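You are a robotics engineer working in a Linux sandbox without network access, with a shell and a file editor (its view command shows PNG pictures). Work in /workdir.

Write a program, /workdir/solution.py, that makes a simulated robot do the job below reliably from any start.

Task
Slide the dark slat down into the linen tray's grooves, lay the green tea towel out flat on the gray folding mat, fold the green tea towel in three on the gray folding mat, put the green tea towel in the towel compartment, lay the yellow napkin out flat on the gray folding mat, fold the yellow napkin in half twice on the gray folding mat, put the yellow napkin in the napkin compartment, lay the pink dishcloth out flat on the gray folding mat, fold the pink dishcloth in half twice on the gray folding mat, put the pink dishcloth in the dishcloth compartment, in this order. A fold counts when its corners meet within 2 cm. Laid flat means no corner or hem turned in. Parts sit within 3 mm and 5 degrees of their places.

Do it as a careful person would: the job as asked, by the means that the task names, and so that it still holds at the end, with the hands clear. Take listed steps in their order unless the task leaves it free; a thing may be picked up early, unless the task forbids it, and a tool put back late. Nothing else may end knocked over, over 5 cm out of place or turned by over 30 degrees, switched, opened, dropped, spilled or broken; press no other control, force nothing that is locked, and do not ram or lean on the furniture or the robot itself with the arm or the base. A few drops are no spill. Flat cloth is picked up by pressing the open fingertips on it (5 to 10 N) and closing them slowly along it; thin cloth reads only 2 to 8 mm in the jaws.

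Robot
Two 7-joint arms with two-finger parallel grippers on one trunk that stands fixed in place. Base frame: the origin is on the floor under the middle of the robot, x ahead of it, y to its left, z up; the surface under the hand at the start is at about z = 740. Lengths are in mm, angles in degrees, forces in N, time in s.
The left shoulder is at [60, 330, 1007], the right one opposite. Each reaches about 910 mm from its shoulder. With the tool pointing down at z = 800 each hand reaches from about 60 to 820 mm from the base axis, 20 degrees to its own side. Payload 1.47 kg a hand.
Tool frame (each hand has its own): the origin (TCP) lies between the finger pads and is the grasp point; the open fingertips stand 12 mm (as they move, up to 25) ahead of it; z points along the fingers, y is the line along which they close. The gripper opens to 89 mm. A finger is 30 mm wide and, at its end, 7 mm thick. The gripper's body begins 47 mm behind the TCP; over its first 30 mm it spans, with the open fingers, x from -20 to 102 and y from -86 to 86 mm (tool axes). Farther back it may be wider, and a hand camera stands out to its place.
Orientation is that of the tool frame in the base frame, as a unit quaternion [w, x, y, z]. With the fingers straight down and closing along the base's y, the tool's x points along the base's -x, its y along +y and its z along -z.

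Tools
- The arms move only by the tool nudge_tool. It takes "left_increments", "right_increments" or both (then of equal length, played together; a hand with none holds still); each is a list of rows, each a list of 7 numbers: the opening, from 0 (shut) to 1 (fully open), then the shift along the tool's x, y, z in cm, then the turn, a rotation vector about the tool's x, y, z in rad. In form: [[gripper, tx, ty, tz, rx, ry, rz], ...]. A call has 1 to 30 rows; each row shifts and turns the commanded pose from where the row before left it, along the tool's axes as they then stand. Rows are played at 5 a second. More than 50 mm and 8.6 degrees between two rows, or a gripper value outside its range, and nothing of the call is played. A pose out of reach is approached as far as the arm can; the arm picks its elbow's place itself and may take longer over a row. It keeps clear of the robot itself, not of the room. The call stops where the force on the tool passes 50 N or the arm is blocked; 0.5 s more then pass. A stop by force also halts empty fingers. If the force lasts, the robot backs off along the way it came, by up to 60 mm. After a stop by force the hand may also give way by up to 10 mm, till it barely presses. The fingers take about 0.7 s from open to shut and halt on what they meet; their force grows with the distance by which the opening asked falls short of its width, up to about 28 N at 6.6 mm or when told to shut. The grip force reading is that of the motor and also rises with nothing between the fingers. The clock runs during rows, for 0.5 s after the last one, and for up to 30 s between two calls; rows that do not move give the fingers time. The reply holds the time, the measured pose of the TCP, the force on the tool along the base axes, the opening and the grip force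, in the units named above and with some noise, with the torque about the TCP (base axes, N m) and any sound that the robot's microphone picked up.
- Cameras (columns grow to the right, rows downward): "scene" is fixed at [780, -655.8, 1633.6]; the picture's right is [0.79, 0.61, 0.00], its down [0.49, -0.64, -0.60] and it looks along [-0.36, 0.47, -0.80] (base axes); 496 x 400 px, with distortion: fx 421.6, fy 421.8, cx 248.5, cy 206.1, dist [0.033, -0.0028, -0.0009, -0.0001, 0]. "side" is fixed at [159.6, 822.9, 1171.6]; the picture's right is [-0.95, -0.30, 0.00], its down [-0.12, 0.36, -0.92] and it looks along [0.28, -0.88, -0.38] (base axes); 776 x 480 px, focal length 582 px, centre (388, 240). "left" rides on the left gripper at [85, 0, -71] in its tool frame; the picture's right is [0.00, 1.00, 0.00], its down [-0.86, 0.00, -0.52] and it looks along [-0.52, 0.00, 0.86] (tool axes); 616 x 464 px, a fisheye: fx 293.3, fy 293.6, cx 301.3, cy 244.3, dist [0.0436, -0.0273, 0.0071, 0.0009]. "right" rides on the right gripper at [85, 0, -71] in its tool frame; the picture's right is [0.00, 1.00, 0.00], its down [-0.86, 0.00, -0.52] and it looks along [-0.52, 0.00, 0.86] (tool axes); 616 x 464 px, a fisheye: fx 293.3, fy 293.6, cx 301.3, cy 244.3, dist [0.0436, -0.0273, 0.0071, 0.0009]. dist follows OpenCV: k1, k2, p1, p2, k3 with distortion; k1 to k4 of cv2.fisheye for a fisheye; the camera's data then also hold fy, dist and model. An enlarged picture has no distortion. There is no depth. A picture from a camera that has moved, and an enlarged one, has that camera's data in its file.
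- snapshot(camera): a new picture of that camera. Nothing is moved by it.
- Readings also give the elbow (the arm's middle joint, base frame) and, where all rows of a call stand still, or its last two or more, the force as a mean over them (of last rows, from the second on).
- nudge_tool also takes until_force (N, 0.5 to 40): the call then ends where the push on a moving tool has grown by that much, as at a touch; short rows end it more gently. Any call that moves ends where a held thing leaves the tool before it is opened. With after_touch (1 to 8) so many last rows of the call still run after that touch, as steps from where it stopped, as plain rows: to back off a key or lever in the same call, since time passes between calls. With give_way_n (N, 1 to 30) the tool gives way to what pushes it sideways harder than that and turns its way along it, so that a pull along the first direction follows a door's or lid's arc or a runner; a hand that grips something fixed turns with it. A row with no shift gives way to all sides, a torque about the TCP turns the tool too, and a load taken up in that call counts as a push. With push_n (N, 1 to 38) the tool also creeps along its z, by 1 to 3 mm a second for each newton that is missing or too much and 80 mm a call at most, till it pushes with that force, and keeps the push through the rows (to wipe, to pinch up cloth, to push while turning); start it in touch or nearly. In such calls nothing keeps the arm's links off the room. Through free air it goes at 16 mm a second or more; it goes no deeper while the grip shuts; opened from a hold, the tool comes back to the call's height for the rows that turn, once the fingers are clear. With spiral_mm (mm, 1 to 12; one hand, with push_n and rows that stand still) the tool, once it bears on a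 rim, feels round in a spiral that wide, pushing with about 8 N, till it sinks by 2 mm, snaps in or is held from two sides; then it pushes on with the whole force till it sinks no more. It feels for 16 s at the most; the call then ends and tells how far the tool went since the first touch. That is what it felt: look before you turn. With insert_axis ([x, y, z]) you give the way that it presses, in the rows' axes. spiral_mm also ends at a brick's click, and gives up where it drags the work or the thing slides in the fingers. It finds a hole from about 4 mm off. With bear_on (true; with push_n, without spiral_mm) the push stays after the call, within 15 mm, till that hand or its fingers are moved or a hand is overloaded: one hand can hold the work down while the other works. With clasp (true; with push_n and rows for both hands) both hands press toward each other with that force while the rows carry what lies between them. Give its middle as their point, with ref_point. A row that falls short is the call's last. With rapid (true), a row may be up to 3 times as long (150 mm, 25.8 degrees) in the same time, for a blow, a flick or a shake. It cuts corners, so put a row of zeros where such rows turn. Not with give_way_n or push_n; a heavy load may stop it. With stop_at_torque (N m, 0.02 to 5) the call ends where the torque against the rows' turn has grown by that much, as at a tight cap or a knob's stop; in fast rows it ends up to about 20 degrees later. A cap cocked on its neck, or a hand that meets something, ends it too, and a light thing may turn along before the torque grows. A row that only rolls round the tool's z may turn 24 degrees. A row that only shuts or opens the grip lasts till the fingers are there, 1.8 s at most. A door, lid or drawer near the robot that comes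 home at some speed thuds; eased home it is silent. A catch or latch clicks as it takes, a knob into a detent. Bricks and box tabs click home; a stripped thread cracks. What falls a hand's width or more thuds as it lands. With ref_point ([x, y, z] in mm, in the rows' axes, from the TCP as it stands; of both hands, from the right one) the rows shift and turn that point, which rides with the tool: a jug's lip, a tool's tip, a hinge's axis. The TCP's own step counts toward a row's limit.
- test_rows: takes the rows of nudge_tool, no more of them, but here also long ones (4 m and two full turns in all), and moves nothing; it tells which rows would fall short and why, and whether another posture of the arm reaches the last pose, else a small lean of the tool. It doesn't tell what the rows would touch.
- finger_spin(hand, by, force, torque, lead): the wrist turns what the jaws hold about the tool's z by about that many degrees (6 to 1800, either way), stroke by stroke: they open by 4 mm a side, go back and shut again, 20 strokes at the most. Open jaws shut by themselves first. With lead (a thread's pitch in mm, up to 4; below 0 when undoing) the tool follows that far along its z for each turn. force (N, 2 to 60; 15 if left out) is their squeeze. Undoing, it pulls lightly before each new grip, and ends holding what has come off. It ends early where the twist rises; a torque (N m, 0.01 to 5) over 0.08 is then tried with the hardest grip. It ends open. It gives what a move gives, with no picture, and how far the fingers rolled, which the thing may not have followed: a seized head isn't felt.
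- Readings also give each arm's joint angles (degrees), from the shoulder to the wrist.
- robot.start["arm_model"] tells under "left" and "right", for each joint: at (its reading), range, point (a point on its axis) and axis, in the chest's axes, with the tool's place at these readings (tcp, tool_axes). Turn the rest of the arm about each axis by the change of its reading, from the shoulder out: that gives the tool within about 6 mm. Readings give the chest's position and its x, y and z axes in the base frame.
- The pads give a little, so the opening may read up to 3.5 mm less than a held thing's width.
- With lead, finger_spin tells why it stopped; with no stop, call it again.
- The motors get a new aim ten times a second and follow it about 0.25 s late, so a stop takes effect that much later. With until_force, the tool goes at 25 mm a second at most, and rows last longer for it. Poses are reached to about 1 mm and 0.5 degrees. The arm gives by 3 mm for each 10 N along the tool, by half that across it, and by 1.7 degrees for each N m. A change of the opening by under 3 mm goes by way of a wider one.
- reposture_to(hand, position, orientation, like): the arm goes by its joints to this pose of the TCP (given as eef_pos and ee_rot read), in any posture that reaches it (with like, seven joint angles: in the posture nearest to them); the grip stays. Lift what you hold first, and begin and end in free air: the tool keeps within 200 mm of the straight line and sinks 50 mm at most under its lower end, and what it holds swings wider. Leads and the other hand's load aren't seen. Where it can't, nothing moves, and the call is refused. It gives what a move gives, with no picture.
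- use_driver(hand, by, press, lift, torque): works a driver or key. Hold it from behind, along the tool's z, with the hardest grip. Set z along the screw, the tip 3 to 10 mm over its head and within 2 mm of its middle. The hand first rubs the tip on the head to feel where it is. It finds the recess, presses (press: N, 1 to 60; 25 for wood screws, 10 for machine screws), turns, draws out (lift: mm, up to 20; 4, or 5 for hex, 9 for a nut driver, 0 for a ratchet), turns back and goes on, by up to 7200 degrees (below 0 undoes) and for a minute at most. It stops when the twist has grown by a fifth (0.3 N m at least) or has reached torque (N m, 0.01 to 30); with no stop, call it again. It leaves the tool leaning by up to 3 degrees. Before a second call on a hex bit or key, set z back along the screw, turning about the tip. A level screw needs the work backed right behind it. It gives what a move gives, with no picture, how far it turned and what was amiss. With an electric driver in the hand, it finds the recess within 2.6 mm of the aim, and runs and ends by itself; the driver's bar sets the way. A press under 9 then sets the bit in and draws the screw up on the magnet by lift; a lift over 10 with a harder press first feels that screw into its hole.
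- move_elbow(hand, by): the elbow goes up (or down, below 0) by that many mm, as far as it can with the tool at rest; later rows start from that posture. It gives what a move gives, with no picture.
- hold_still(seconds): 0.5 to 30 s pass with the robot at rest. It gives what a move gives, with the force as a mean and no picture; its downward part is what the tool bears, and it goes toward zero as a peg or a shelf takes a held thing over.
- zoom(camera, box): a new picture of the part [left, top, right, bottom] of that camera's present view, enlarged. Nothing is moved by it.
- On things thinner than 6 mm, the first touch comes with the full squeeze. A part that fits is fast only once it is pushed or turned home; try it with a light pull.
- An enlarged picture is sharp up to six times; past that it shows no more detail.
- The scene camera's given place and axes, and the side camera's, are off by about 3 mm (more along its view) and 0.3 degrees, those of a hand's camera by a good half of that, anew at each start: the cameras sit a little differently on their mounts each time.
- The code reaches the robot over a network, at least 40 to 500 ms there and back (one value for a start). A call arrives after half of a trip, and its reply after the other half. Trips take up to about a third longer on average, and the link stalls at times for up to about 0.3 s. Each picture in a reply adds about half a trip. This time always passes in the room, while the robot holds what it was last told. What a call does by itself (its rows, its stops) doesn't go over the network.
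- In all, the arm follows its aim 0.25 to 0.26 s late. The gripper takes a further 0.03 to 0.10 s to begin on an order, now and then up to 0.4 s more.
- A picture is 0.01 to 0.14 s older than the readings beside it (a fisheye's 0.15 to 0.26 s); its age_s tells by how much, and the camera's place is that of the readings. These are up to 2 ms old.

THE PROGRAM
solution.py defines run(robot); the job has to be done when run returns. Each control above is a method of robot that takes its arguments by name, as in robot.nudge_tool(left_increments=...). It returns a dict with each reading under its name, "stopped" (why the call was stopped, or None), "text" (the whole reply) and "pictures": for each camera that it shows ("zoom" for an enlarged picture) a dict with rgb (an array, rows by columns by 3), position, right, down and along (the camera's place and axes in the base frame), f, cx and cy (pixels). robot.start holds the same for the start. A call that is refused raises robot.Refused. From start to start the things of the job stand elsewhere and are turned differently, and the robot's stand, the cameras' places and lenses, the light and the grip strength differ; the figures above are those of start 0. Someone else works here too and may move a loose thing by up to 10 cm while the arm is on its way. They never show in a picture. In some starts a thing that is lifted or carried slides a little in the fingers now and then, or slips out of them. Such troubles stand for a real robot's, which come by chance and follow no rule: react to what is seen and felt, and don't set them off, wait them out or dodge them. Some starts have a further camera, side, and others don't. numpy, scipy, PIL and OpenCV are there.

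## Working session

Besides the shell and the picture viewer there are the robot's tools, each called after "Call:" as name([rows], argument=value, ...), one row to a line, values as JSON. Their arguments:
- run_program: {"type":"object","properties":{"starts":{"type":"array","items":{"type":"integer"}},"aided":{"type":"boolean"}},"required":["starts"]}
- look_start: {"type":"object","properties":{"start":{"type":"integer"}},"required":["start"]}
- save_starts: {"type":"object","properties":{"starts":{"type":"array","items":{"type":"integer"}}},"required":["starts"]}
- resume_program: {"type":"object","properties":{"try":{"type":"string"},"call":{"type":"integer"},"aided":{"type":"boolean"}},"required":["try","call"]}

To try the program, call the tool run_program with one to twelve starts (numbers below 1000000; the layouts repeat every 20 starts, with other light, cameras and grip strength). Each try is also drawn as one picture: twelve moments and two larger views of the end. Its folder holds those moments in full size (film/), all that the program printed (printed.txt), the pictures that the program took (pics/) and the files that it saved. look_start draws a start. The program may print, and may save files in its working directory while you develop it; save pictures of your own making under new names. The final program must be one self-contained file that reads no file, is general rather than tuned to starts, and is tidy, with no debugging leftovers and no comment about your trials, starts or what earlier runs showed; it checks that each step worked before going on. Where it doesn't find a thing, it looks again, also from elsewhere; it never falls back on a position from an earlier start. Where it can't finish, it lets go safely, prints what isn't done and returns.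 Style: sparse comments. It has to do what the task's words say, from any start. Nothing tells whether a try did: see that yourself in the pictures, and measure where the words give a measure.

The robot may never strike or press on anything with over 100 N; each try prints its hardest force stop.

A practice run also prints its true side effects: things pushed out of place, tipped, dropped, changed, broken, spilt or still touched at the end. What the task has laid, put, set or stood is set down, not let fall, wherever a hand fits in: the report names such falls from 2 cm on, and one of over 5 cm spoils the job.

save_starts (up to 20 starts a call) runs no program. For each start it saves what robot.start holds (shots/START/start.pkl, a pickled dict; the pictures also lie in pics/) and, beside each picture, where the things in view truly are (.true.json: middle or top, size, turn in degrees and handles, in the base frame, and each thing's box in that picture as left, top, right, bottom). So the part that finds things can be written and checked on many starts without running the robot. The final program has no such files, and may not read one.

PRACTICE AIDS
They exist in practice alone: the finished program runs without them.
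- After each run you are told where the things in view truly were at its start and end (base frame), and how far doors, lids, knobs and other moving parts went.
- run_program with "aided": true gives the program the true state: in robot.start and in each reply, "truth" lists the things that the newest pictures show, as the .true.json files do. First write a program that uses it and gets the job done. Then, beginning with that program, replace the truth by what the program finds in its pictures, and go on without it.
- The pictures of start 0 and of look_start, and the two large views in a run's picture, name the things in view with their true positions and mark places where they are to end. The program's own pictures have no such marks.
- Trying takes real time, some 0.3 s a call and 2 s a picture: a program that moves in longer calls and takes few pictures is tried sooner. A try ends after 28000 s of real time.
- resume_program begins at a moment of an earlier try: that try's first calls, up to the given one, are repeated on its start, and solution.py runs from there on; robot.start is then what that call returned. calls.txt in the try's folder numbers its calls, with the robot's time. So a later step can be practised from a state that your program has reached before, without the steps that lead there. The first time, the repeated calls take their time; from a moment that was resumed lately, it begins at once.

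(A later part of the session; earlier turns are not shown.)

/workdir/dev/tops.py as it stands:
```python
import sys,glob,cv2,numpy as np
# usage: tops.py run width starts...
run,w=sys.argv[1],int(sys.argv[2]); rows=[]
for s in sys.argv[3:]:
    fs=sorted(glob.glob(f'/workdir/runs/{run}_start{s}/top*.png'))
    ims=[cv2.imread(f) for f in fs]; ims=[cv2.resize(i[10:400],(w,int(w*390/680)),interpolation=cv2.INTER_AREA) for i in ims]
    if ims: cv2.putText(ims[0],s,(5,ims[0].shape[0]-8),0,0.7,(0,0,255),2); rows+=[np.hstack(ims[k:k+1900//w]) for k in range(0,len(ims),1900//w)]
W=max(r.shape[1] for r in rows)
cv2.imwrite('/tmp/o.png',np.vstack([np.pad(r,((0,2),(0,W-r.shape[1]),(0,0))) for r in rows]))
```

View /tmp/o.png

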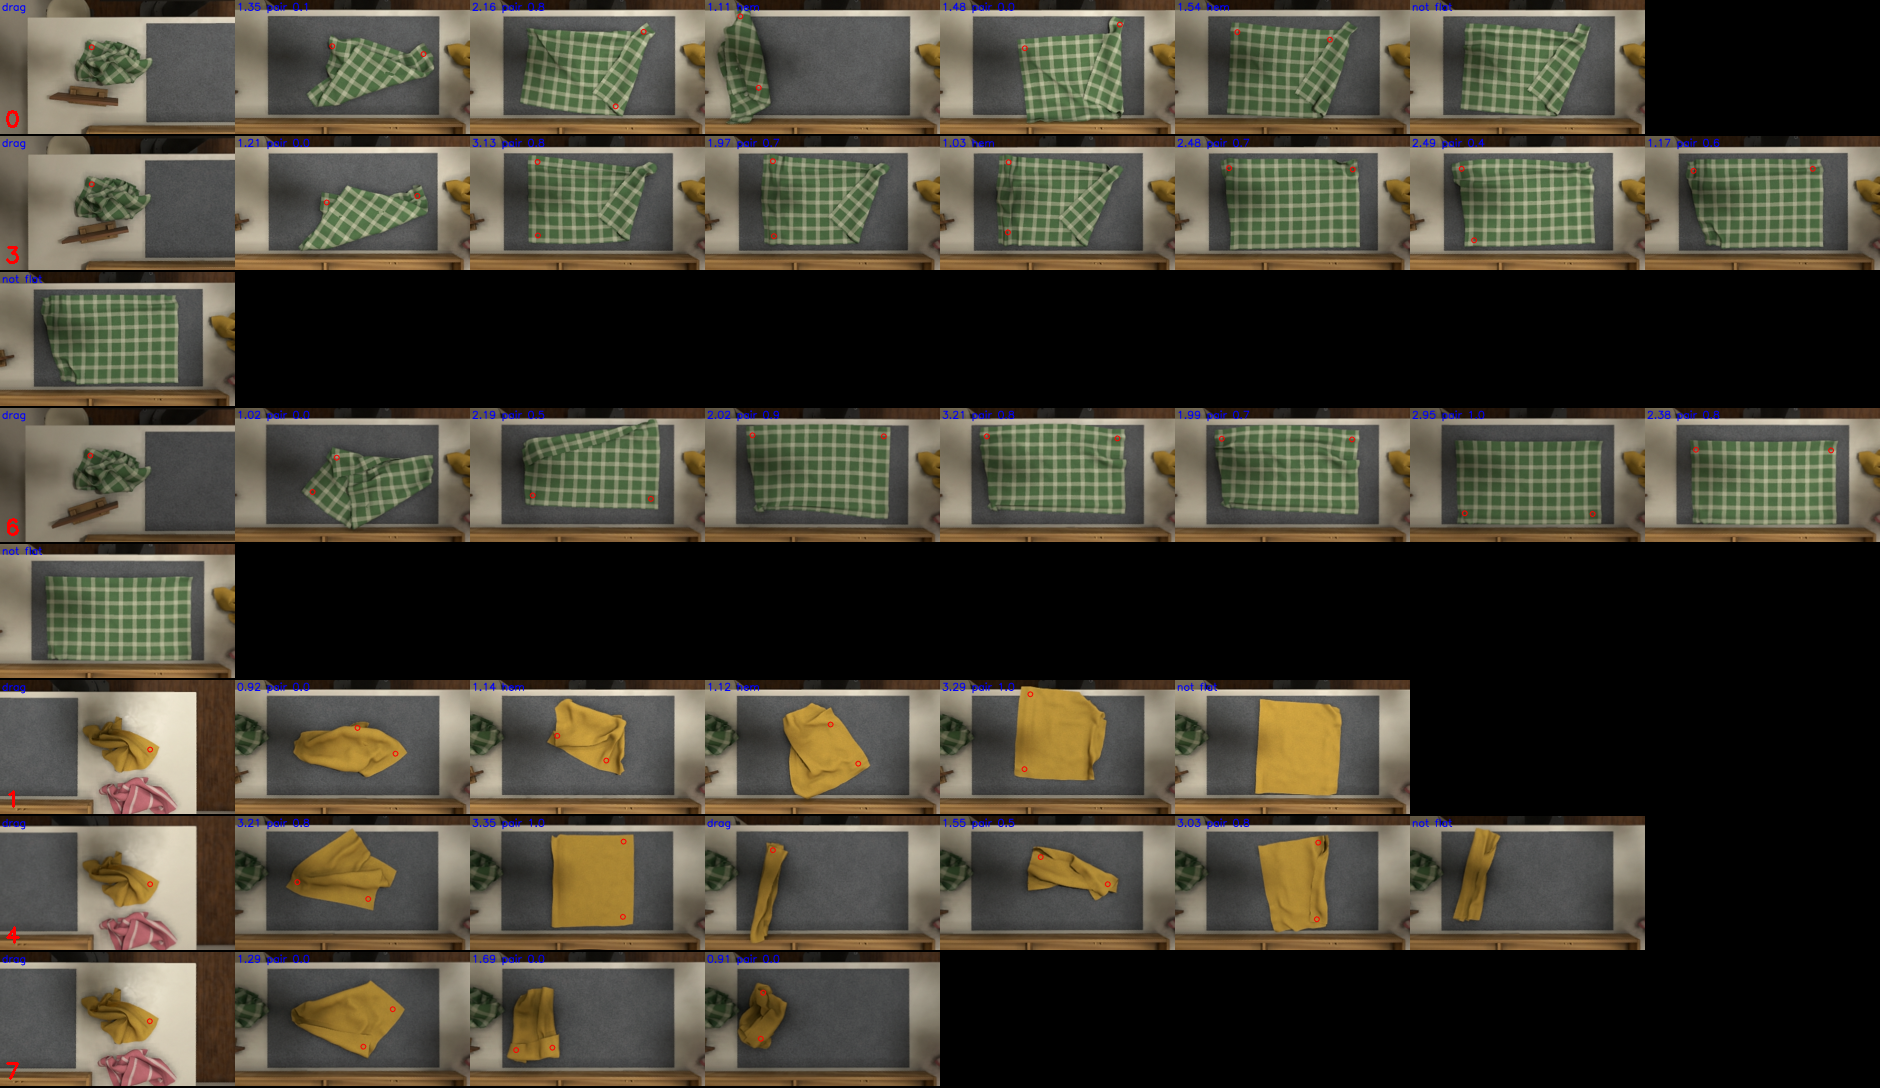

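```bash
cd /workdir; for i in 3 6; do echo "== $i"; grep -v "changed by as much" runs/011_start$i/log.txt | grep -B1 "passed" | cut -c1-330 | head -12; done; grep -h "LOOK" runs/011_start{3,6,4,1,9}/log.txt | cut -c1-100;  python3 dev/tops.py 011 235 9 10 2 5 8 11
```

```text
== 3
PRESS right F 9.6 M -0.01 leanerr 0.23
  60.1 n6 l [499, -213, 741, 181, 0, 0, 0] err [0.6, -0.3, 3.9, -0.2] F [-0.1, 0.2, 1.3] w 9.9 q [47, 61, 9, 56, -9, 63, 56] | r [285, -214, 743, -183, 0, 0, 0] err [0.6, -0.3, 2.1, -0.2] F [-0.6, 0.4, 6.4] w 9.7 q [27, -15, 1, 173, 0, 22, 31] STOP stopped in row 6 (right hand): the force on the tool passed its limit at 50 N (th
SETBACK stopped in row 6 (right hand): the force on the tool passed its limit at 50 N (the readings are from after the stop); the commanded pose is now the measured one
--
PRESS right F 5.8 M -0.02 leanerr -0.00
  73.7 n6 l [501, -211, 741, 181, 0, 0, 0] err [0.6, -3.3, 4.0, -0.2] F [-0.3, 0.0, 0.7] w 2.4 q [46, 61, 9, 56, -9, 62, 55] | r [283, -213, 742, -184, 0, 0, 0] err [2.0, 0.6, 3.7, -0.2] F [0.6, 0.0, 1.7] w 10.0 q [25, -15, 3, 172, 2, 22, 30] STOP stopped in row 6 (right hand): the force on the tool passed its limit at 50 N (the
SETBACK stopped in row 6 (right hand): the force on the tool passed its limit at 50 N (the readings are from after the stop); the commanded pose is now the measured one
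--
PRESS right F 5.9 M -0.07 leanerr -0.16
  113.6 n6 l [308, 103, 741, 280, 0, 0, 0] err [-0.0, -1.2, 4.1, 0.1] F [0.2, -0.2, 1.1] w 3.5 q [6, 0, 37, 156, 0, 23, 142] | r [305, -255, 742, -81, 0, 0, 0] err [1.6, 1.8, 2.8, -0.2] F [-0.4, -0.2, 2.7] w 2.4 q [36, -14, -23, 171, -14, 23, -72] STOP stopped in row 6 (right hand): the force on the tool passed its limit at 50 N
SETBACK stopped in row 6 (right hand): the force on the tool passed its limit at 50 N (the readings are from after the stop); the commanded pose is now the measured one
--
== 6
PRESS right F 2.6 M -0.06 leanerr 0.24
  76.0 n6 l [293, 106, 744, 269, 0, 0, 0] err [1.6, -2.7, 1.1, -0.3] F [0.4, -0.6, 0.2] w 3.0 q [-11, -2, 56, 158, 5, 23, 128] | r [291, -274, 741, -88, 0, 0, 0] err [-2.4, -0.1, 4.7, 0.2] F [-0.7, -0.1, 1.6] w 3.0 q [46, -23, -44, 174, -36, 28, -55] STOP stopped in row 6 (right hand): the force on the tool passed its limit at 5
SETBACK stopped in row 6 (right hand): the force on the tool passed its limit at 50 N (the readings are from after the stop); the commanded pose is now the measured one
--
PRESS right F 10.2 M -0.20 leanerr 0.09
  88.1 n6 l [299, 102, 745, 269, 0, 0, 0] err [-0.5, -0.4, -0.1, -0.2] F [-0.5, 0.4, 0.8] w 2.8 q [-8, -2, 53, 158, 3, 23, 131] | r [294, -276, 743, -86, 0, 0, 0] err [2.2, 1.2, 2.0, -0.2] F [-0.6, 0.0, 0.1] w 2.3 q [42, -20, -39, 173, -30, 26, -60] STOP stopped in row 6 (right hand): the force on the tool passed its limit at 50
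SETBACK stopped in row 6 (right hand): the force on the tool passed its limit at 50 N (the readings are from after the stop); the commanded pose is now the measured one
--
  115.3 n5 l [520, 119, 833, 270, 0, 0, 44] err [3.9, -4.2, 2.6, 0.0] F [0.4, 0.9, -0.1] w 44.0 q [11, 16, 14, 116, -6, 48, 119] | r [518, -252, 833, -95, 0, 0, 44] err [-3.6, 4.7, -3.4, 0.1] F [0.4, 0.0, 1.2] w 44.4 q [26, 8, -16, 128, 3, 45, -78] 
  116.4 n6 l [520, 119, 742, 270, 0, 0, 44] err [2.9, -2.2, 31.7, 0.0] F [0.1, 0.2, 0.9] w 44.0 q [12, 22, 13, 119, -8, 39, 121] | r [518, -252, 742, -95, 0, 0, 44] err [-3.7, -0.1, 24.6, 0.1] F [0.4, 0.1, -2.9] w 43.8 q [25, 16, -15, 130, 6, 36, -80] STOP stopped in row 3 (left hand): the force on the tool passed its limit at 5
SETBACK stopped in row 3 (left hand): the force on the tool passed its limit at 50 N (the readings are from after the stop); the commanded pose is now the measured one
LOOK 0 green area 20738.0 True quad [129. 177. 119. 206.] misfit 27.7 [ 376. -415.] [([306.0, -489.0
LOOK 1 green area 41777.0 True quad [290. 199. 410. 120.] misfit 39.4 [430. -30.] [([354.0, -86.0], 
LOOK 2 green area 78497.0 True quad [262. 115. 550. 394.] misfit 119.1 [ 407. -173.] [([265.0, -242.
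LOOK 3 green area 80659.0 True quad [267. 274. 248. 363.] misfit 13.2 [403. -86.] [([263.0, -241.0],
LOOK 4 green area 79495.0 True quad [266. 248. 266. 368.] misfit 9.0 [405. -91.] [([266.0, -239.0], 
LOOK 5 green area 100970.0 True quad [398. 272. 369. 253.] misfit 7.4 [408. -70.] [([282.0, -280.0],
LOOK 6 green area 97049.0 True quad [412. 267. 358. 240.] misfit 16.2 [405. -73.] [([292.0, -293.0],
LOOK 7 green area 96491.0 True quad [408. 270. 337. 258.] misfit 15.8 [406. -83.] [([278.0, -261.0],
LOOK 0 green area 21641.0 True quad [132. 179. 124. 214.] misfit 30.7 [ 377. -417.] [([305.0, -492.0
LOOK 1 green area 56875.0 True quad [208. 336. 229. 332.] misfit 89.6 [450. -32.] [([323.0, -129.0],
LOOK 2 green area 88320.0 True quad [403. 191. 386. 258.] misfit 9.6 [389. -60.] [([307.0, -252.0], 
LOOK 3 green area 104280.0 True quad [245. 382. 273. 424.] misfit 12.5 [388. -79.] [([263.0, -293.0]
LOOK 4 green area 103179.0 True quad [251. 389. 259. 425.] misfit 12.5 [387. -80.] [([266.0, -296.0]
LOOK 5 green area 100587.0 True quad [246. 390. 255. 421.] misfit 16.8 [388. -83.] [([274.0, -297.0]
LOOK 6 green area 102248.0 True quad [243. 415. 243. 421.] misfit 5.7 [428. -67.] [([304.0, -282.0],
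LOOK 7 green area 102446.0 True quad [244. 415. 243. 421.] misfit 5.9 [428. -67.] [([304.0, -282.0],
LOOK 0 yellow area 18732.0 True quad [ 97. 201. 139. 172.] misfit 24.8 [395. 309.] [([327.0, 272.0],
LOOK 1 yellow area 42573.0 True quad [281. 280. 139. 195.] misfit 45.2 [384. -91.] [([419.0, -261.0]
LOOK 2 yellow area 62902.0 True quad [237. 269. 235. 262.] misfit 6.5 [399. -54.] [([269.0, -176.0],
LOOK 3 yellow area 15076.0 True quad [299.  50. 279.  54.] misfit 7.3 [ 435. -231.] [([288.0, -230.0
LOOK 4 yellow area 24185.0 True quad [131. 261.  51. 259.] misfit 20.0 [378. -24.] [([301.0, -137.0]
LOOK 5 yellow area 46813.0 True quad [208. 255. 145. 271.] misfit 11.3 [412. -61.] [([299.0, -170.0]
LOOK 6 yellow area 19046.0 True quad [278.  74. 257.  68.] misfit 6.7 [ 383. -218.] [([245.0, -219.0
LOOK 0 yellow area 19035.0 True quad [ 98. 206. 139. 171.] misfit 27.4 [399. 309.] [([330.0, 271.0],
LOOK 1 yellow area 34473.0 True quad [163. 292. 125. 293.] misfit 66.0 [406. -78.] [([362.0, -216.0]
LOOK 2 yellow area 32541.0 True quad [140. 230. 174. 201.] misfit 14.5 [372. -65.] [([289.0, -164.0]
LOOK 3 yellow area 45761.0 True quad [128. 269. 257. 238.] misfit 34.8 [406. -80.] [([322.0, -185.0]
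LOOK 4 yellow area 62112.0 True quad [274. 232. 245. 267.] misfit 45.8 [371. -64.] [([228.0, -175.0]
LOOK 5 yellow area 63778.0 True quad [272. 239. 262. 237.] misfit 12.8 [410. -53.] [([265.0, -164.0]
LOOK 0 yellow area 18797.0 True quad [ 97. 203. 139. 172.] misfit 25.3 [393. 307.] [([325.0, 271.0],
LOOK 1 yellow area 44650.0 True quad [259. 278. 156. 226.] misfit 41.5 [433. -73.] [([387.0, -252.0]
LOOK 2 yellow area 65119.0 True quad [267. 270. 266. 219.] misfit 10.2 [411. -64.] [([276.0, -169.0]
LOOK 3 yellow area 65729.0 True quad [267. 270. 266. 223.] misfit 7.6 [410. -65.] [([276.0, -170.0],
LOOK 4 yellow area 60982.0 True quad [175. 280. 273. 264.] misfit 24.5 [394. -62.] [([274.0, -171.0]
LOOK 5 yellow area 62073.0 True quad [264. 243. 270. 220.] misfit 5.5 [385. -83.] [([245.0, -186.0],
LOOK 6 yellow area 61928.0 True quad [216. 271. 243. 265.] misfit 4.8 [394. -48.] [([263.0, -164.0],
```

View /tmp/o.png

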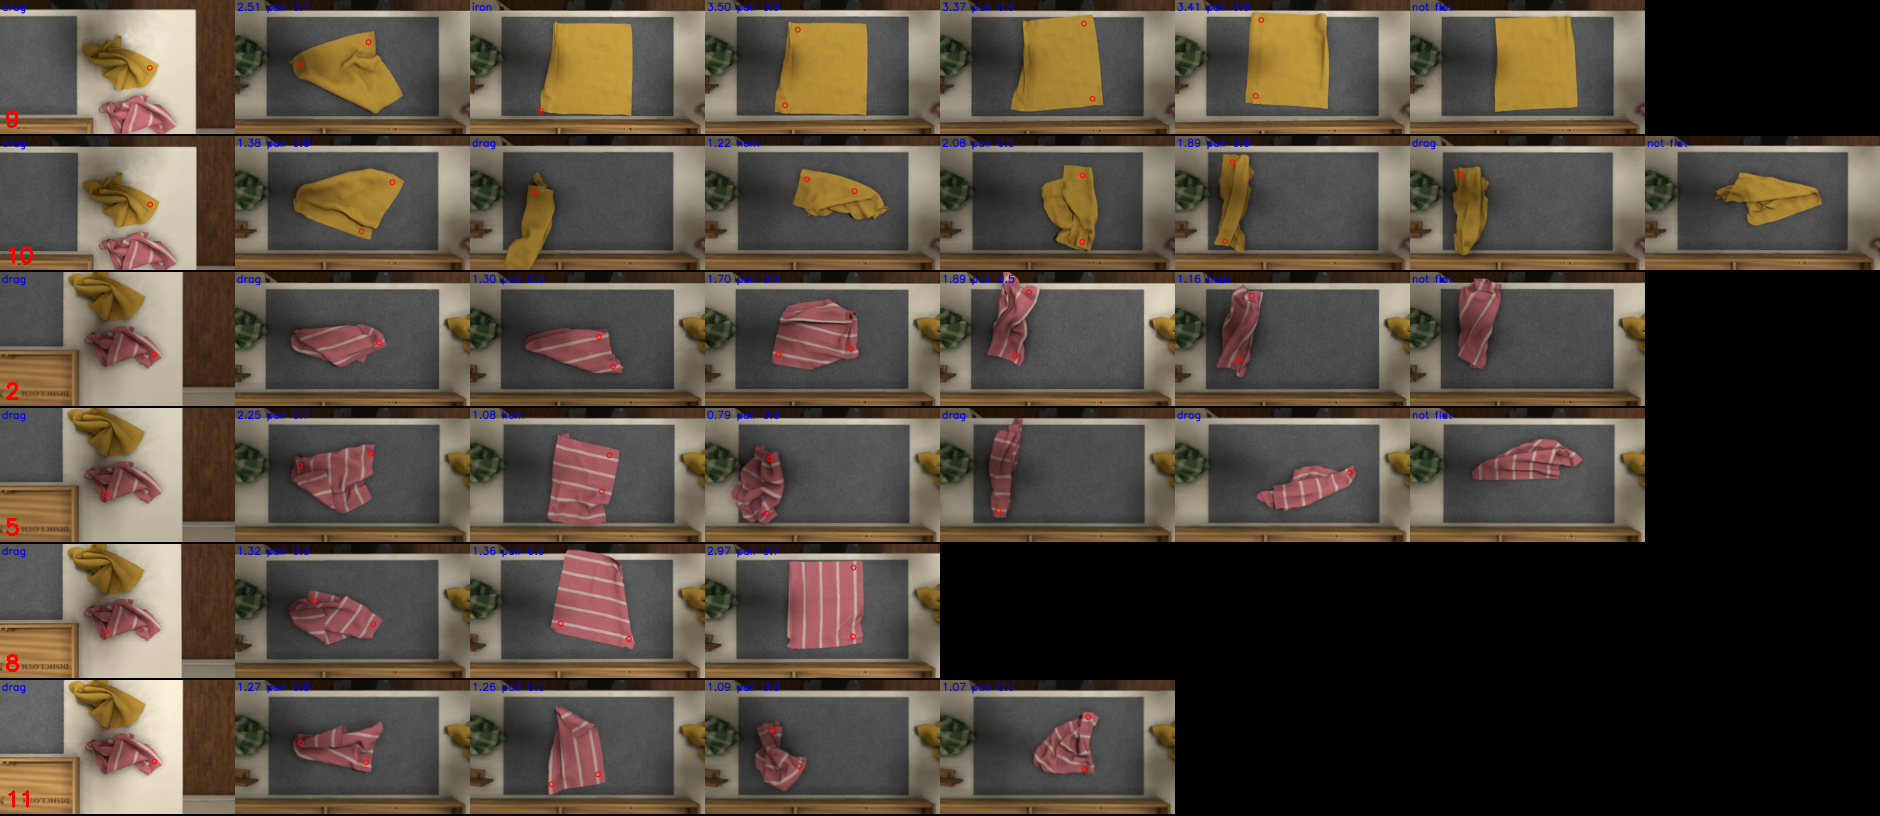

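```bash
cd /workdir; python3 - <<'E'
import cv2,numpy as np
fs=[(4,2),(9,2),(9,5),(9,6),(8,3),(1,5),(6,6),(3,5),(6,3)]
ims=[]
for s,k in fs:
    im=cv2.imread(f'runs/011_start{s}/top{k:02d}.png')[20:380,100:580]
    im=cv2.resize(im,None,fx=1.3,fy=1.3,interpolation=cv2.INTER_CUBIC); im=np.clip(im*1.3,0,255).astype(np.uint8)
    cv2.putText(im,f'{s}/{k}',(5,440),0,0.8,(0,0,255),2); ims.append(im)
cv2.imwrite('/tmp/o.png',np.vstack([np.hstack(ims[i:i+3]) for i in (0,3,6)]))
E
sed -n '/LOOK 1/,/LOOK 2/p' runs/011_start4/log.txt | cut -c1-260; sed -n '/LOOK 5/,/LOOK 6/p' runs/011_start6/log.txt | cut -c1-260
```

```text
LOOK 1 yellow area 42573.0 True quad [281. 280. 139. 195.] misfit 45.2 [384. -91.] [([419.0, -261.0], 95, (75, 70)), ([485.0, -11.0], 86, (65, 255)), ([415.0, 39.0], 119, (50, 35)), ([371.0, 58.0], 100, (95, 50)), ([247.0, -71.0], 97, (220, 110))]
  32.8 n6 l [452, -24, 833, 256, 0, 0, 44] err [-3.1, -1.5, -1.4, 0.0] F [0.5, 0.3, 0.1] w 44.3 q [34, 18, 9, 113, -4, 49, 122] | r [403, -230, 833, -119, 0, 0, 44] err [-1.1, -0.2, 0.6, 0.1] F [0.9, 0.8, 1.7] w 43.6 q [38, -13, -22, 149, -7, 43, -40] 
  34.7 n6 l [452, -24, 742, 256, 0, 0, 44] err [0.0, -2.1, 1.3, 0.0] F [-0.7, 0.2, 5.2] w 44.4 q [35, 28, 7, 114, -6, 37, 123] | r [403, -230, 742, -119, 0, 0, 44] err [-0.0, -0.6, 1.4, 0.1] F [-1.2, -0.3, 5.6] w 43.9 q [39, 4, -22, 152, 4, 24, -48] 
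PRESS left F 5.2 M -0.08 leanerr 0.07
PRESS right F 5.6 M -0.06 leanerr 0.00
  37.1 n6 l [452, -26, 742, 256, 0, 0, 0] err [2.2, -2.2, 3.0, 0.3] F [-0.7, 1.3, 10.5] w 10.6 q [35, 29, 7, 114, -6, 38, 123] | r [402, -231, 742, -119, 0, 0, 0] err [1.1, -0.1, 3.1, 0.1] F [0.1, 0.7, 6.7] w 9.6 q [39, 4, -23, 153, 3, 24, -48] 
PINCH [('left', 10.6), ('right', 9.6)]
  40.2 n12 l [499, -127, 951, 180, 0, 0, 0] err [1.3, -1.8, -1.5, 0.2] F [0.4, -1.2, -0.7] w 10.7 q [33, 35, 20, 68, -12, 78, 52] | r [291, -127, 951, -180, 0, 0, 0] err [-0.5, -1.1, -0.5, -0.2] F [-0.4, -0.4, -1.1] w 9.6 q [36, -33, 5, 146, 3, 67, 39] 
  41.7 n8 l [545, -127, 951, 180, 0, 0, 0] err [-35.4, -2.1, -2.0, 0.2] F [-1.0, 0.5, 0.2] w 10.7 q [33, 38, 20, 65, -12, 79, 52] | r [245, -127, 951, -180, 0, 0, 0] err [37.0, -1.1, 0.0, -0.2] F [1.5, 0.1, 0.4] w 9.6 q [36, -35, 5, 147, 3, 68, 40] STOP stoppe
STRETCH 224.55917651870595 True 10.7 9.6
  44.5 n7 l [513, 135, 972, 180, 0, 0, 0] err [0.6, 3.1, 1.8, -0.2] F [-0.8, 0.2, -0.5] w 10.7 q [10, 4, 14, 108, -1, 69, 23] | r [289, 135, 972, -180, 0, 0, 0] err [-1.9, 2.8, -2.8, 0.1] F [1.5, 0.5, -0.2] w 9.6 q [42, 10, 23, 102, -4, 70, 67] 
  48.0 n13 l [513, -149, 750, 180, 0, 0, 0] err [-0.1, 1.4, 1.0, -0.2] F [-1.1, 0.8, 0.6] w 10.7 q [36, 51, 15, 75, -15, 56, 54] | r [289, -149, 750, -180, 0, 0, 0] err [-2.5, 1.6, 1.1, 0.1] F [0.4, 0.9, -1.0] w 9.6 q [30, -9, 10, 165, 4, 24, 36] 
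  49.5 n4 l [513, -149, 743, 180, 0, 0, 0] err [-0.5, 1.5, 2.0, -0.2] F [-1.2, 0.2, 1.2] w 10.7 q [36, 51, 15, 75, -15, 55, 54] | r [289, -149, 743, -180, 0, 0, 0] err [-2.2, 2.1, 2.3, 0.1] F [0.7, 0.7, 4.3] w 9.6 q [30, -7, 10, 165, 4, 23, 36] 
  52.0 n9 l [513, -175, 822, 180, 0, 0, 48] err [-0.1, 0.9, -1.7, -0.2] F [-0.1, 0.0, -0.4] w 47.5 q [39, 51, 16, 63, -13, 68, 54] | r [289, -175, 822, -180, 0, 0, 48] err [-0.4, 1.1, -0.8, 0.3] F [0.4, 0.6, 1.3] w 47.9 q [30, -28, 5, 164, 3, 43, 32] 
  54.5 n9 r [331, -70, 1040, -180, 12, 0, 89] err [-1.2, 1.6, -0.7, 0.2] F [0.0, -0.3, -0.2] w 88.8 q [30, -28, 16, 129, -1, 70, 44] | l [400, 290, 980, 180, 0, 0, 48] err [1.4, 0.3, 0.1, -0.2] F [0.8, -0.2, 0.0] w 47.5 q [7, -26, 0, 136, 0, 70, 7] 
LOOK 2 yellow area 62902.0 True quad [237. 269. 235. 262.] misfit 6.5 [399. -54.] [([269.0, -176.0], 77, (275, 15)), ([536.0, -174.0], 86, (240, 275)), ([525.0, 61.0], 99, (265, 240)), ([265.0, 62.0], 89, (240, 270)), ([265.0, -150.0], 150, (20, 215))]
LOOK 5 green area 100587.0 True quad [246. 390. 255. 421.] misfit 16.8 [388. -83.] [([274.0, -297.0], 93, (95, 420)), ([493.0, -279.0], 89, (30, 20)), ([522.0, 116.0], 97, (40, 405)), ([493.0, 124.0], 146, (25, 30)), ([372.0, 126.0], 125, (25, 25)), ([274.0, 1
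  94.2 n6 l [303, 102, 833, 268, 0, 0, 44] err [0.6, -0.7, -1.3, 0.1] F [-0.9, 1.1, 0.1] w 43.7 q [3, -21, 41, 153, 19, 45, 116] | r [301, -274, 833, -83, 0, 0, 44] err [-1.9, 1.0, -0.4, 0.0] F [-0.2, -0.6, 0.1] w 43.5 q [38, -42, -28, 168, -23, 52, -66] 
  96.0 n6 l [303, 102, 742, 268, 0, 0, 44] err [1.6, 0.5, 1.8, 0.1] F [0.1, 1.7, 5.3] w 43.7 q [-6, 0, 48, 157, 0, 23, 131] | r [301, -274, 742, -83, 0, 0, 44] err [3.5, 0.5, 1.7, 0.1] F [-1.0, 0.3, 7.2] w 44.7 q [40, -17, -35, 172, -25, 24, -67] 
PRESS left F 5.3 M -0.01 leanerr -0.00
PRESS right F 7.2 M 0.04 leanerr 0.16
  97.7 n6 l [302, 101, 742, 268, 0, 0, 0] err [0.4, -1.0, 2.9, 0.1] F [-8.5, 6.0, 30.1] w 4.0 q [-5, 0, 49, 157, 0, 23, 131] | r [301, -276, 742, -83, 0, 0, 0] err [0.3, 0.9, 2.6, 0.3] F [-4.3, 0.3, 11.3] w 3.3 q [40, -18, -35, 173, -26, 24, -68] 
PINCH [('left', 4.0), ('right', 3.3)]
  99.5 n6 l [395, 100, 959, 270, 0, 0, 0] err [-3.2, -0.0, -1.1, -0.1] F [0.0, -0.3, -0.4] w 2.7 q [-6, -17, 38, 128, 11, 66, 115] | r [395, -272, 959, -90, 0, 0, 0] err [-1.4, -0.8, -1.5, -0.1] F [0.5, -0.4, 0.8] w 2.6 q [43, -30, -28, 139, -15, 69, -67] 
  100.9 n11 l [395, 162, 959, 270, 0, 0, 0] err [-1.1, -52.0, -1.0, 0.0] F [-0.8, -0.4, 0.2] w 2.7 q [-7, -17, 36, 129, 11, 66, 114] | r [395, -334, 959, -90, 0, 0, 0] err [1.0, 50.3, -1.6, -0.1] F [-0.4, 1.2, 0.9] w 2.6 q [42, -30, -29, 139, -15, 69, -68] STO
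STRETCH 390.6053881161447 True 2.7 2.6
  102.8 n6 l [590, 125, 1022, 270, 0, 0, 0] err [3.9, 2.8, -0.3, 0.0] F [0.4, 0.0, 0.0] w 2.7 q [-6, 22, 34, 79, -12, 82, 118] | r [590, -265, 1022, -90, 0, 0, 0] err [-0.5, 2.0, -2.4, 0.0] F [-0.2, 0.2, -0.1] w 2.6 q [40, 13, -38, 91, 8, 79, -89] 
  105.9 n13 l [317, 125, 750, 270, 0, 0, 0] err [0.1, 0.3, 1.8, 0.0] F [-1.6, -0.2, 4.8] w 3.2 q [-2, -3, 41, 158, 5, 24, 125] | r [317, -265, 750, -90, 0, 0, 0] err [0.0, 1.3, 0.7, 0.0] F [0.4, 0.4, 0.0] w 2.6 q [41, -16, -32, 170, -20, 25, -62] 
  107.3 n4 l [317, 125, 743, 270, 0, 0, 0] err [2.7, -0.5, 3.1, 0.0] F [-0.9, 2.6, 9.5] w 3.2 q [-2, -1, 41, 158, 2, 23, 127] | r [317, -265, 743, -90, 0, 0, 0] err [0.0, 1.6, 2.7, -0.2] F [-2.8, 0.0, 9.2] w 2.6 q [42, -14, -33, 170, -19, 23, -62] 
  109.8 n9 l [291, 125, 824, 270, 0, 0, 48] err [2.3, -0.7, -0.4, 0.2] F [0.6, 0.6, 0.5] w 48.3 q [4, -25, 39, 158, 22, 44, 115] | r [291, -265, 824, -90, 0, 0, 48] err [-0.9, -0.3, 2.9, 0.0] F [-0.8, 0.6, -0.3] w 48.3 q [36, -42, -24, 170, -21, 51, -59] 
  111.8 n7 r [331, -70, 1040, -180, 12, 0, 89] err [-6.3, 6.1, 5.4, 0.2] F [0.5, -0.2, 0.0] w 88.9 q [29, -29, 18, 129, 0, 71, 45] | l [400, 290, 980, 180, 0, 0, 48] err [3.6, 0.4, 1.4, -0.1] F [0.8, -0.5, 0.1] w 48.3 q [8, -26, -1, 135, 0, 70, 7] STOP astray 
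  112.9 n7 r [331, -70, 1040, -180, 12, 0, 89] err [-6.2, 5.7, 5.3, 0.2] F [-0.0, 0.2, 0.0] w 88.9 q [29, -29, 18, 129, 0, 71, 45] | l [400, 290, 980, 180, 0, 0, 48] err [3.4, 0.1, 1.0, 0.0] F [-0.0, -0.1, -0.2] w 48.3 q [8, -26, -1, 135, 0, 70, 7] 
LOOK 6 green area 102248.0 True quad [243. 415. 243. 421.] misfit 5.7 [428. -67.] [([304.0, -282.0], 86, (250, 445)), ([545.0, -274.0], 92, (435, 250)), ([549.0, 139.0], 100, (40, 430)), ([520.0, 146.0], 148, (25, 30)), ([306.0, 148.0], 81, (445, 30))]
```

View /tmp/o.png

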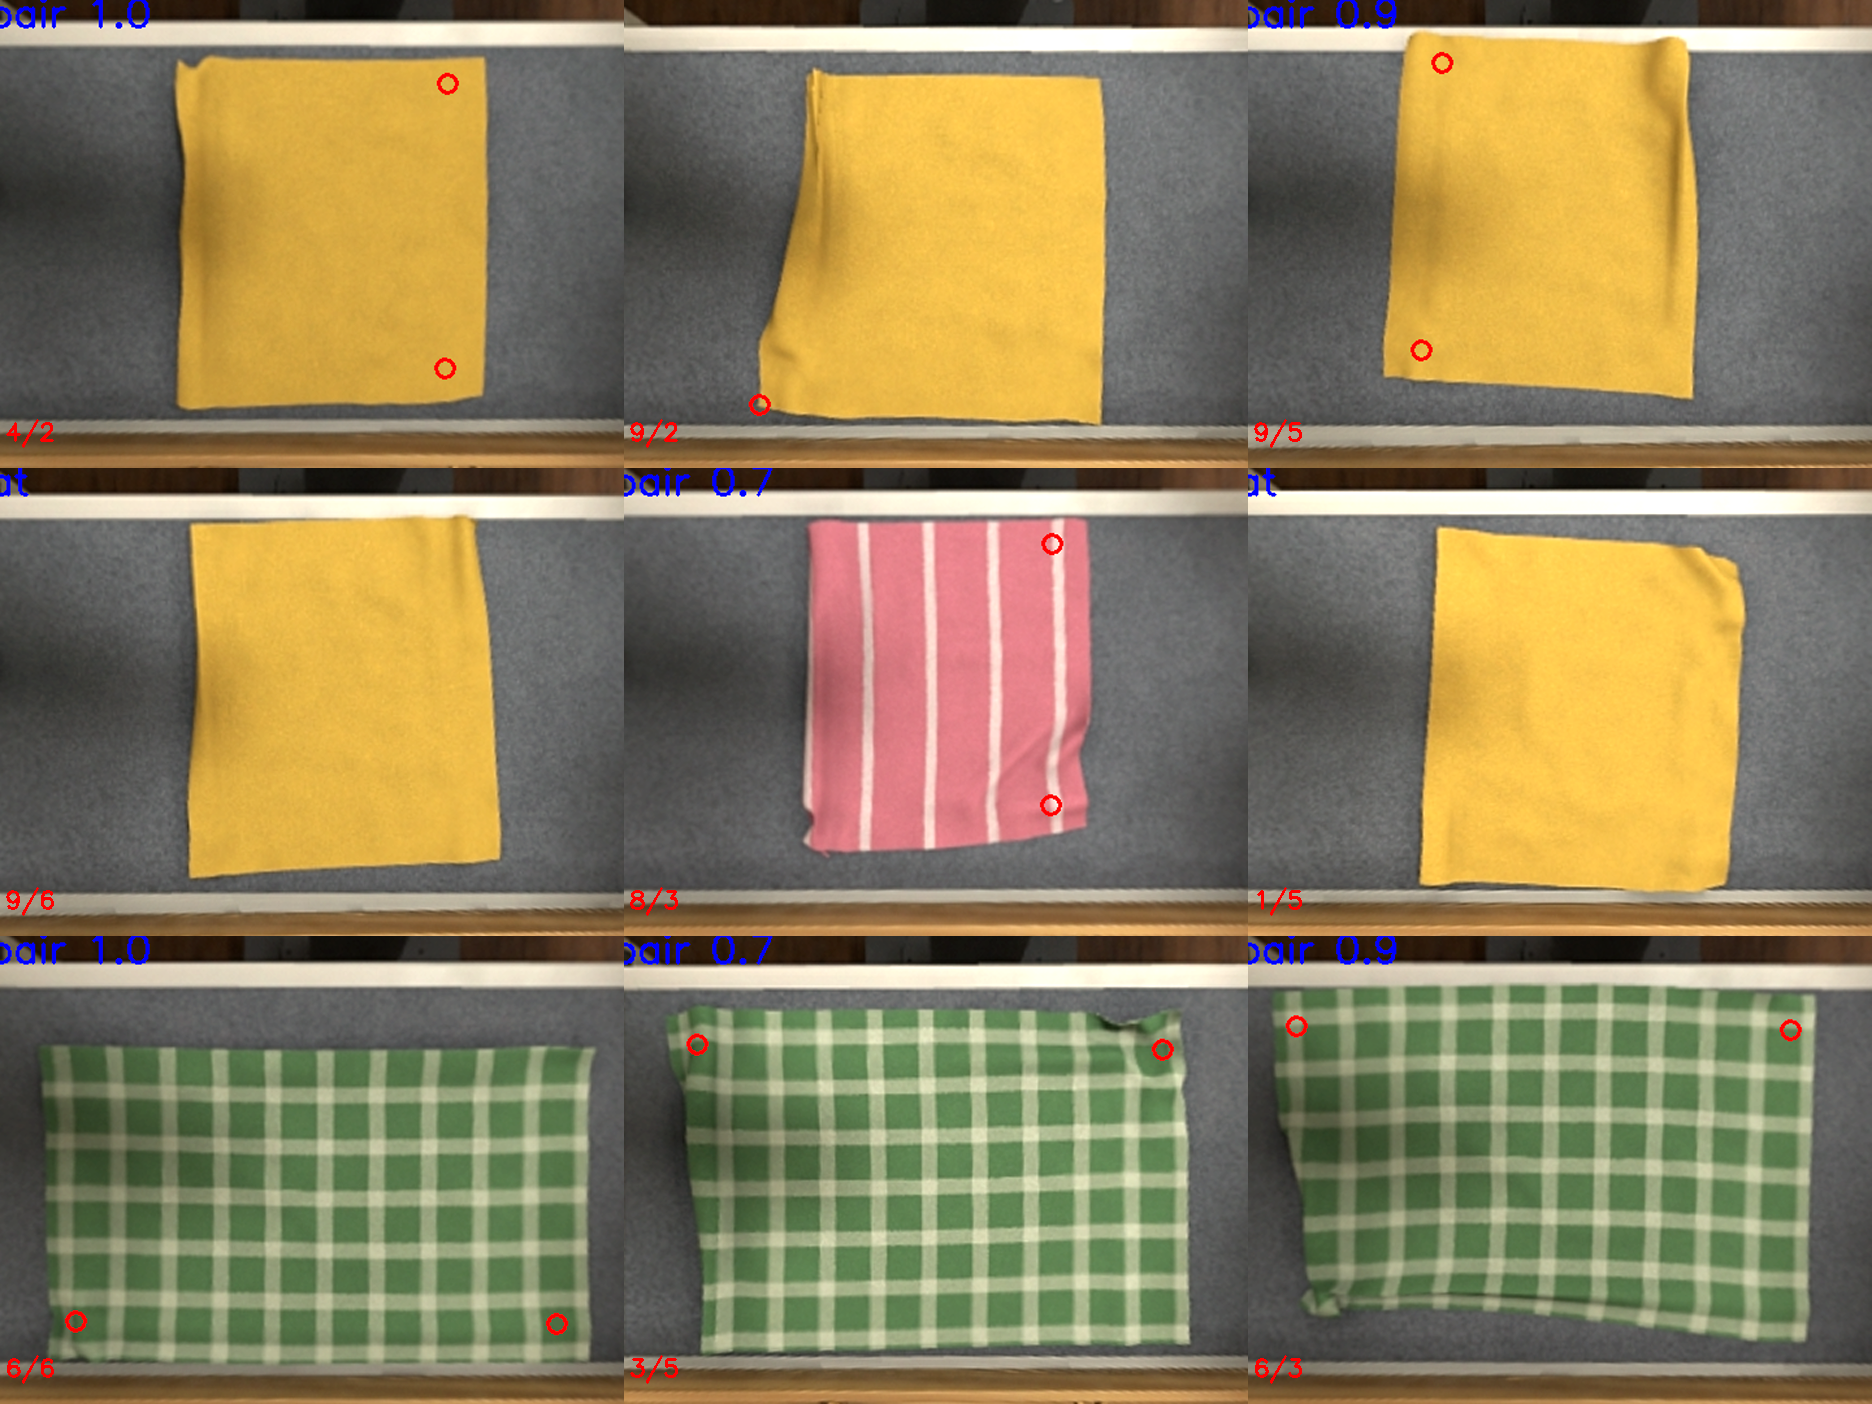

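```bash
cd /workdir; sed -n 28,135p dev/job5.py; tail -22 dev/e5.py | cut -c1-220
```

```text
        u,v=project(s.sc,[xy[0],xy[1],z])
        s.robot.zoom(camera='scene',box=[int(max(u-r,0)),int(max(v-r*.8,0)),int(min(u+r,495)),int(min(v+r*.8,399))])
    def floor(s,xy):
        if xy[0]>566 and -480<xy[1]<220: return 746.
        return MAT_Z if (abs(xy[0]-MATC[0])<145+10 and abs(xy[1]-MATC[1])<250+10) else TABLE_Z
    def pinch(s,grips,layers=1):
        rig=s.rig
        low={h:g.but(z=s.floor(g.xy)+tip_lead(g.w)+sag(g)+layers-1) for h,g in grips.items()}
        rig.travel({h:g.but(up=100) for h,g in low.items()})
        for attempt in range(2):
            rig.go({h:([g.but(up=14)] if not attempt else [g.but(up=8)])+[g.but(up=-0.5)] for h,g in low.items()},step=[45,8],rest=2)
            for k in range(3):
                f={h:rig.force(h)[2] for h in low}
                if min(f.values())>2: break
                rig.go({h:rig.aim[h].but(up=-2 if f[h]<=2 else 0) for h in low},rest=2)
            a={h:rig.aim[h].but(up=0.3*(rig.force(h)[2]-7)) for h in low}
            rig.go({h:[p.but(xy=p.xy+heading(p.yaw)*1.5*(k%2),w=p.w*(1-k/3),up=tip_lead(p.w*(1-k/3))-tip_lead(p.w)) for k in (1,2,3)] for h,p in a.items()},rest=1)
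            low={h:g.but(w=g.w+10) for h,g in low.items() if rig.width(h)<0.7}
            if not low: return
            log('EMPTY',list(low))
            rig.go({h:g.but(up=12) for h,g in low.items()},rest=1)
        raise Setback('empty pinch')
    def held(s,hands):
        if min(s.rig.width(h) for h in hands)<0.6: raise Setback('lost')
    def lay(s,hold,end,way,hang,run=50,edge=False,z=MAT_Z,lean=0):
        f=heading(way)
        P=lambda c,h,**k:hold.poses(c,z+h,way,**k)
        if edge:
            start=np.array([205.,end[1]])
            st=[P(start,hang+20,lean=(-25,0)),P(start,hang-45,lean=(-25,0))]
        else:
            start=end-f*(hang+run)
            st=[P(start,hang+15),P(start+f*(run+35),hang-35)]
        s.rig.go(st[0],rest=1); s.held(hold.hands)
        s.rig.go(track(st[1],P(end-f*35,32,lean=-f*lean),{h:p.but(up=sag(p)) for h,p in P(end,7,lean=-f*lean,level=True).items()}),step=[35,40,20])
    def spread(s,hold,way,w):
        rig=s.rig; f=heading(way)
        ps={h:rig.aim[h].but(z=s.floor(rig.aim[h].xy)+sag(rig.aim[h])) for h in hold.hands}
        rig.go(ps,rest=2)
        ps={h:p.but(up=0.3*(rig.force(h)[2]-5)) for h,p in ps.items()}
        n=5
        rig.go({h:[p.but(xy=p.xy+f*(w/2*k/n+0.),w=w*(k-1)/n,up=tip_lead(w*k/n)) for k in range(1,n+1)]+[p.but(xy=p.xy+f*(w/2+1.5),w=w,up=tip_lead(w)),p.but(xy=p.xy+f*(w/2+2),w=w,up=15),p.but(xy=p.xy+f*(w/2+2),w=w,up=90)] for h,p in ps.items()})
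    def sweep(s,hold,way,layers,far=30):
        rig=s.rig; f=heading(way)
        ps={h:rig.aim[h].but(z=s.floor(rig.aim[h].xy)+sag(rig.aim[h])+3+1.5*layers) for h in hold.hands}
        rig.go({h:[p.but(xy=p.xy+f*2,w=12),p.but(xy=p.xy+f*8,w=24),p.but(xy=p.xy+f*18,w=24),p.but(xy=p.xy+f*far,w=24,up=2),p.but(xy=p.xy+f*(far+3),w=24,up=20),p.but(xy=p.xy+f*far,w=24,up=90)] for h,p in ps.items()})
    def drag(s,name,sh,h,t):
        rig=s.rig
        at=t.at+t.inward*(20 if t.angle>60 else 26)
        s.save([at],'drag')
        sg=SIDE[h]
        yaw=sg*200+wrap(bearing(t.inward)+90-sg*200,180)
        s.pinch({h:reaching(h,Pose(*at,MAT_Z,yaw,w=36),heading(yaw))})
        s.trail(name,h,sg)
    def trail(s,name,h,sg):
        rig=s.rig; hang=math.hypot(*SIZE[name])-15; p=rig.aim[h]
        rig.go({h:[p.but(z=max(p.z,743+hang*.5)),Pose(400,-70+sg*230,743+hang+10,SIDE[h]*220)],OTHER[h]:s.park(OTHER[h]).but(y=-SIDE[h]*520,z=1000)})
        s.held([h])
        p=rig.aim[h]; end=-70-sg*min(hang/2,225)
        rig.go({h:[p.but(xy=(400,end+sg*50),z=743+50),p.but(xy=(400,end),z=743+8)]})
        p=rig.aim[h]
        rig.go({h:[p.but(w=45,y=p.y-sg*5),p.but(w=45,y=p.y-sg*10,up=5),p.but(w=45,up=100)]})
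    @staticmethod
    def corner(t): return math.exp(-((t.angle-90)/22)**2)*min(1,min(t.runs)/50)
    def choose(s,sh,name,w):
        L,W=SIZE[name]; out=[]; N=len(sh.line); C=s.corner
        def spot(t,edge):
            if t.angle<65: return t.at+t.inward*28
            n=perp(edge)*np.sign(perp(edge)@t.inward)
            return t.at+edge*19+n*(w/2+5)
        for a in sh.tips:
            for k,way in enumerate((1,-1)):
                n=a.runs[k]
                if n<190: continue
                i=a.index+way*(min(n,L)-20); e=unit(sh.line[i%N]-sh.line[(i-way*25)%N]); inn=perp(e)*way
                out.append((C(a)*(1+0.25*n/W),[spot(a,a.edges[k]),sh.line[i%N]+inn*(w/2+5)],[bearing(a.edges[k]),bearing(e)],bearing(-perp(a.edges[k])*way),'hem'))
            for b in sh.tips:
                d=dist(a.at,b.at)
                if d<185 or d>1.1*L or C(a)<C(b): continue
                u=unit(b.at-a.at); ka=int(np.argmax([e@u for e in a.edges])); kb=int(np.argmin([e@u for e in b.edges]))
                way=1 if ka==0 else -1
                n=((b.index-a.index)*way)%N; part=sh.span(a.index,a.index+n*way)
                dev=np.abs((part-a.at)@perp(u)).max()
                fit=math.exp(-(min(abs(n/L-1),abs(n/W-1))/.1)**2)*math.exp(-(dev/25)**2)
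                sc=C(a)*(0.6+0.7*C(b)+fit*(0.6+1.5*C(b)))+0.1*fit*(n>330)
                out.append((sc,[spot(a,a.edges[ka]),spot(b,b.edges[kb])],[bearing(a.edges[ka]),bearing(b.edges[kb])],bearing(-perp(u)*way),'pair %.1f'%fit))
        out=[o for o in out if all(245<p[0]<528 for p in o[1])]
        return max(out,key=lambda o:o[0]) if out else (0,None,None,None,None)
    def assign(s,pts,ridges,way):
        c=(pts[0]+pts[1])/2; mid=50 if c[1]<-100 else 70
        order=(0,1) if (pts[0]-pts[1])@heading(mid)>0 else (1,0)
        return Hold({h:pts[i] for h,i in zip(HANDS,order)},way,ridges and {h:ridges[i] for h,i in zip(HANDS,order)})
    def two(s,name,sh):
        rig=s.rig; L,W=SIZE[name]; w=s.var['w']
        sc,pts,ridges,way,kind=s.choose(sh,name,w)
        if sc<0.45:
            t=max([t for t in sh.tips if 245<t.at[0]<535],key=s.corner)
            return s.drag(name,sh,'left' if t.at[1]>-70 else 'right',t)
        hold=s.assign(pts,ridges,way)
        s.save(pts,'%.2f %s f%d'%(sc,kind,hold.flip))
        ways=(0,-90) if hold.flip<0 else (180,90)
        hold.suit([(np.array([205.,-70]) if ways[0]==0 else np.array([540.,-70]),ways[0]),(np.array([400.,-270]),ways[1]),(np.array([400.,180]),ways[1])] if name=='green' else
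                  [(np.array([205.,-70]),0)] if hold.flip<0 else [(np.array([400.,-230]),90),(np.array([400.,70]),90)])
        s.pinch(hold.grips(w))
        mid=(hold.centre+MATC)/2
        rig.go(track(hold.poses(hold.centre,MAT_Z+70,hold.way),hold.poses(np.array([390.,mid[1]]),MAT_Z+(L if L>W else W)*0.8,hold.way,gap=hold.gap-4)),rest=1)
        s.held(HANDS)
        w0=ways[0] if abs(hold.line-90)<45 else ways[1]
    tell('nearfar gap',rig.move(two((400,-70),800,0,80,180,-180),step=8))
    rig.move(two((400,-70),850,0,260,180,-180)); rig.move(two((400,-70),850,90,260,180,-180))
def run(robot):
    x=[t for t in robot.start['truth'] if t['name']=='dark slat'][0]['centre'][:2]
    idx=[[469,-489],[500,-452],[499,-445],[469,-459],[481,-468],[477,-496],[486,-482],[476,-466],[491,-445],[457,-454],[485,-435],[491,-431]].index(x)
    G,Y,K=('green','right',(380,-400)),('yellow','left',(400,300)),('pink','left',(520,340))
    (name,h,xy),w,lean,classic=[(G,30,0,0),(Y,30,0,0),(K,30,0,0),(G,22,20,0),(Y,22,20,0),(K,22,20,0),(G,30,20,0),(Y,30,20,1),(K,30,20,0),(Y,22,0,1),(Y,16,0,0),(Y,22,0,0)][idx]
    j=Job(robot,dict(w=w,lean=lean))
    if idx==11: probe(j)
    sh=j.flatten(name,h,xy)
    if not sh: return
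    try:
        if name=='green':
            j.zfold(name,sh,90 if idx==3 else -90)
            j.stow(name,j.look(name),0 if idx else 180,-90,3)
        else:
            if classic: j.classic(name,sh,0)
            else: j.halve(name,sh,0,2,1)
            j.halve(name,j.look(name),-90,1,2)
            j.stow(name,j.look(name),-90,0,4)
    except Setback as e:
        j.recover(e); j.look(name); j.save([],'failed')
```

```bash
cd /workdir; ls runs/011_start9/film runs/011_start9/pics | head -60; grep -h "PINCH\|PRESS\|EMPTY" runs/011_start*/log.txt | grep -c EMPTY;  grep -h "PINCH" runs/011_start*/log.txt | tr -d "[]()'," | awk '{for(i=3;i<=NF;i+=2) printf "%s ",$i}'
```

```text
runs/011_start9/film:
00_0s.png
01_7s.png
02_22s.png
03_33s.png
04_45s.png
05_58s.png
06_75s.png
07_86s.png
08_99s.png
09_112s.png
10_125s.png
11_137s.png

runs/011_start9/pics:
000_left.json
000_left.png
000_right.json
000_right.png
000_scene.json
000_scene.png
000_side.json
000_side.png
001_scene.json
001_scene.png
003_left.json
003_left.png
020_right.json
020_right.png
034_right.json
034_right.png
036_right.json
036_right.png
037_zoom.json
037_zoom.png
045_right.json
045_right.png
046_zoom.json
046_zoom.png
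048_right.json
048_right.png
064_right.json
064_right.png
080_right.json
080_right.png
095_right.json
095_right.png
0
4.2 2.9 2.9 3.2 7.0 3.2 2.8 4.1 2.7 2.3 6.7 3.7 2.3 3.6 6.2 3.4 2.4 9.8 2.7 7.6 8.4 2.9 4.0 9.7 2.7 6.9 6.4 4.3 3.5 3.4 4.3 7.2 2.5 6.0 5.5 8.1 3.5 6.2 9.4 7.2 5.1 3.0 6.0 3.2 4.8 8.1 2.2 3.5 7.1 3.6 2.2 3.9 4.2 2.1 10.6 9.6 2.0 8.9 3.7 4.8 4.1 2.9 4.8 2.5 3.7 8.9 8.8 2.8 7.5 6.6 3.9 6.1 8.0 4.8 10.0 3.3 7.6 4.0 3.3 7.9 3.2 2.7 2.4 2.2 8.1 5.7 3.2 4.9 8.2 8.5 5.0 7.1 6.1 2.3 7.0 2.7 10.1 2.3 2.0 2.3 2.0 2.0 
```

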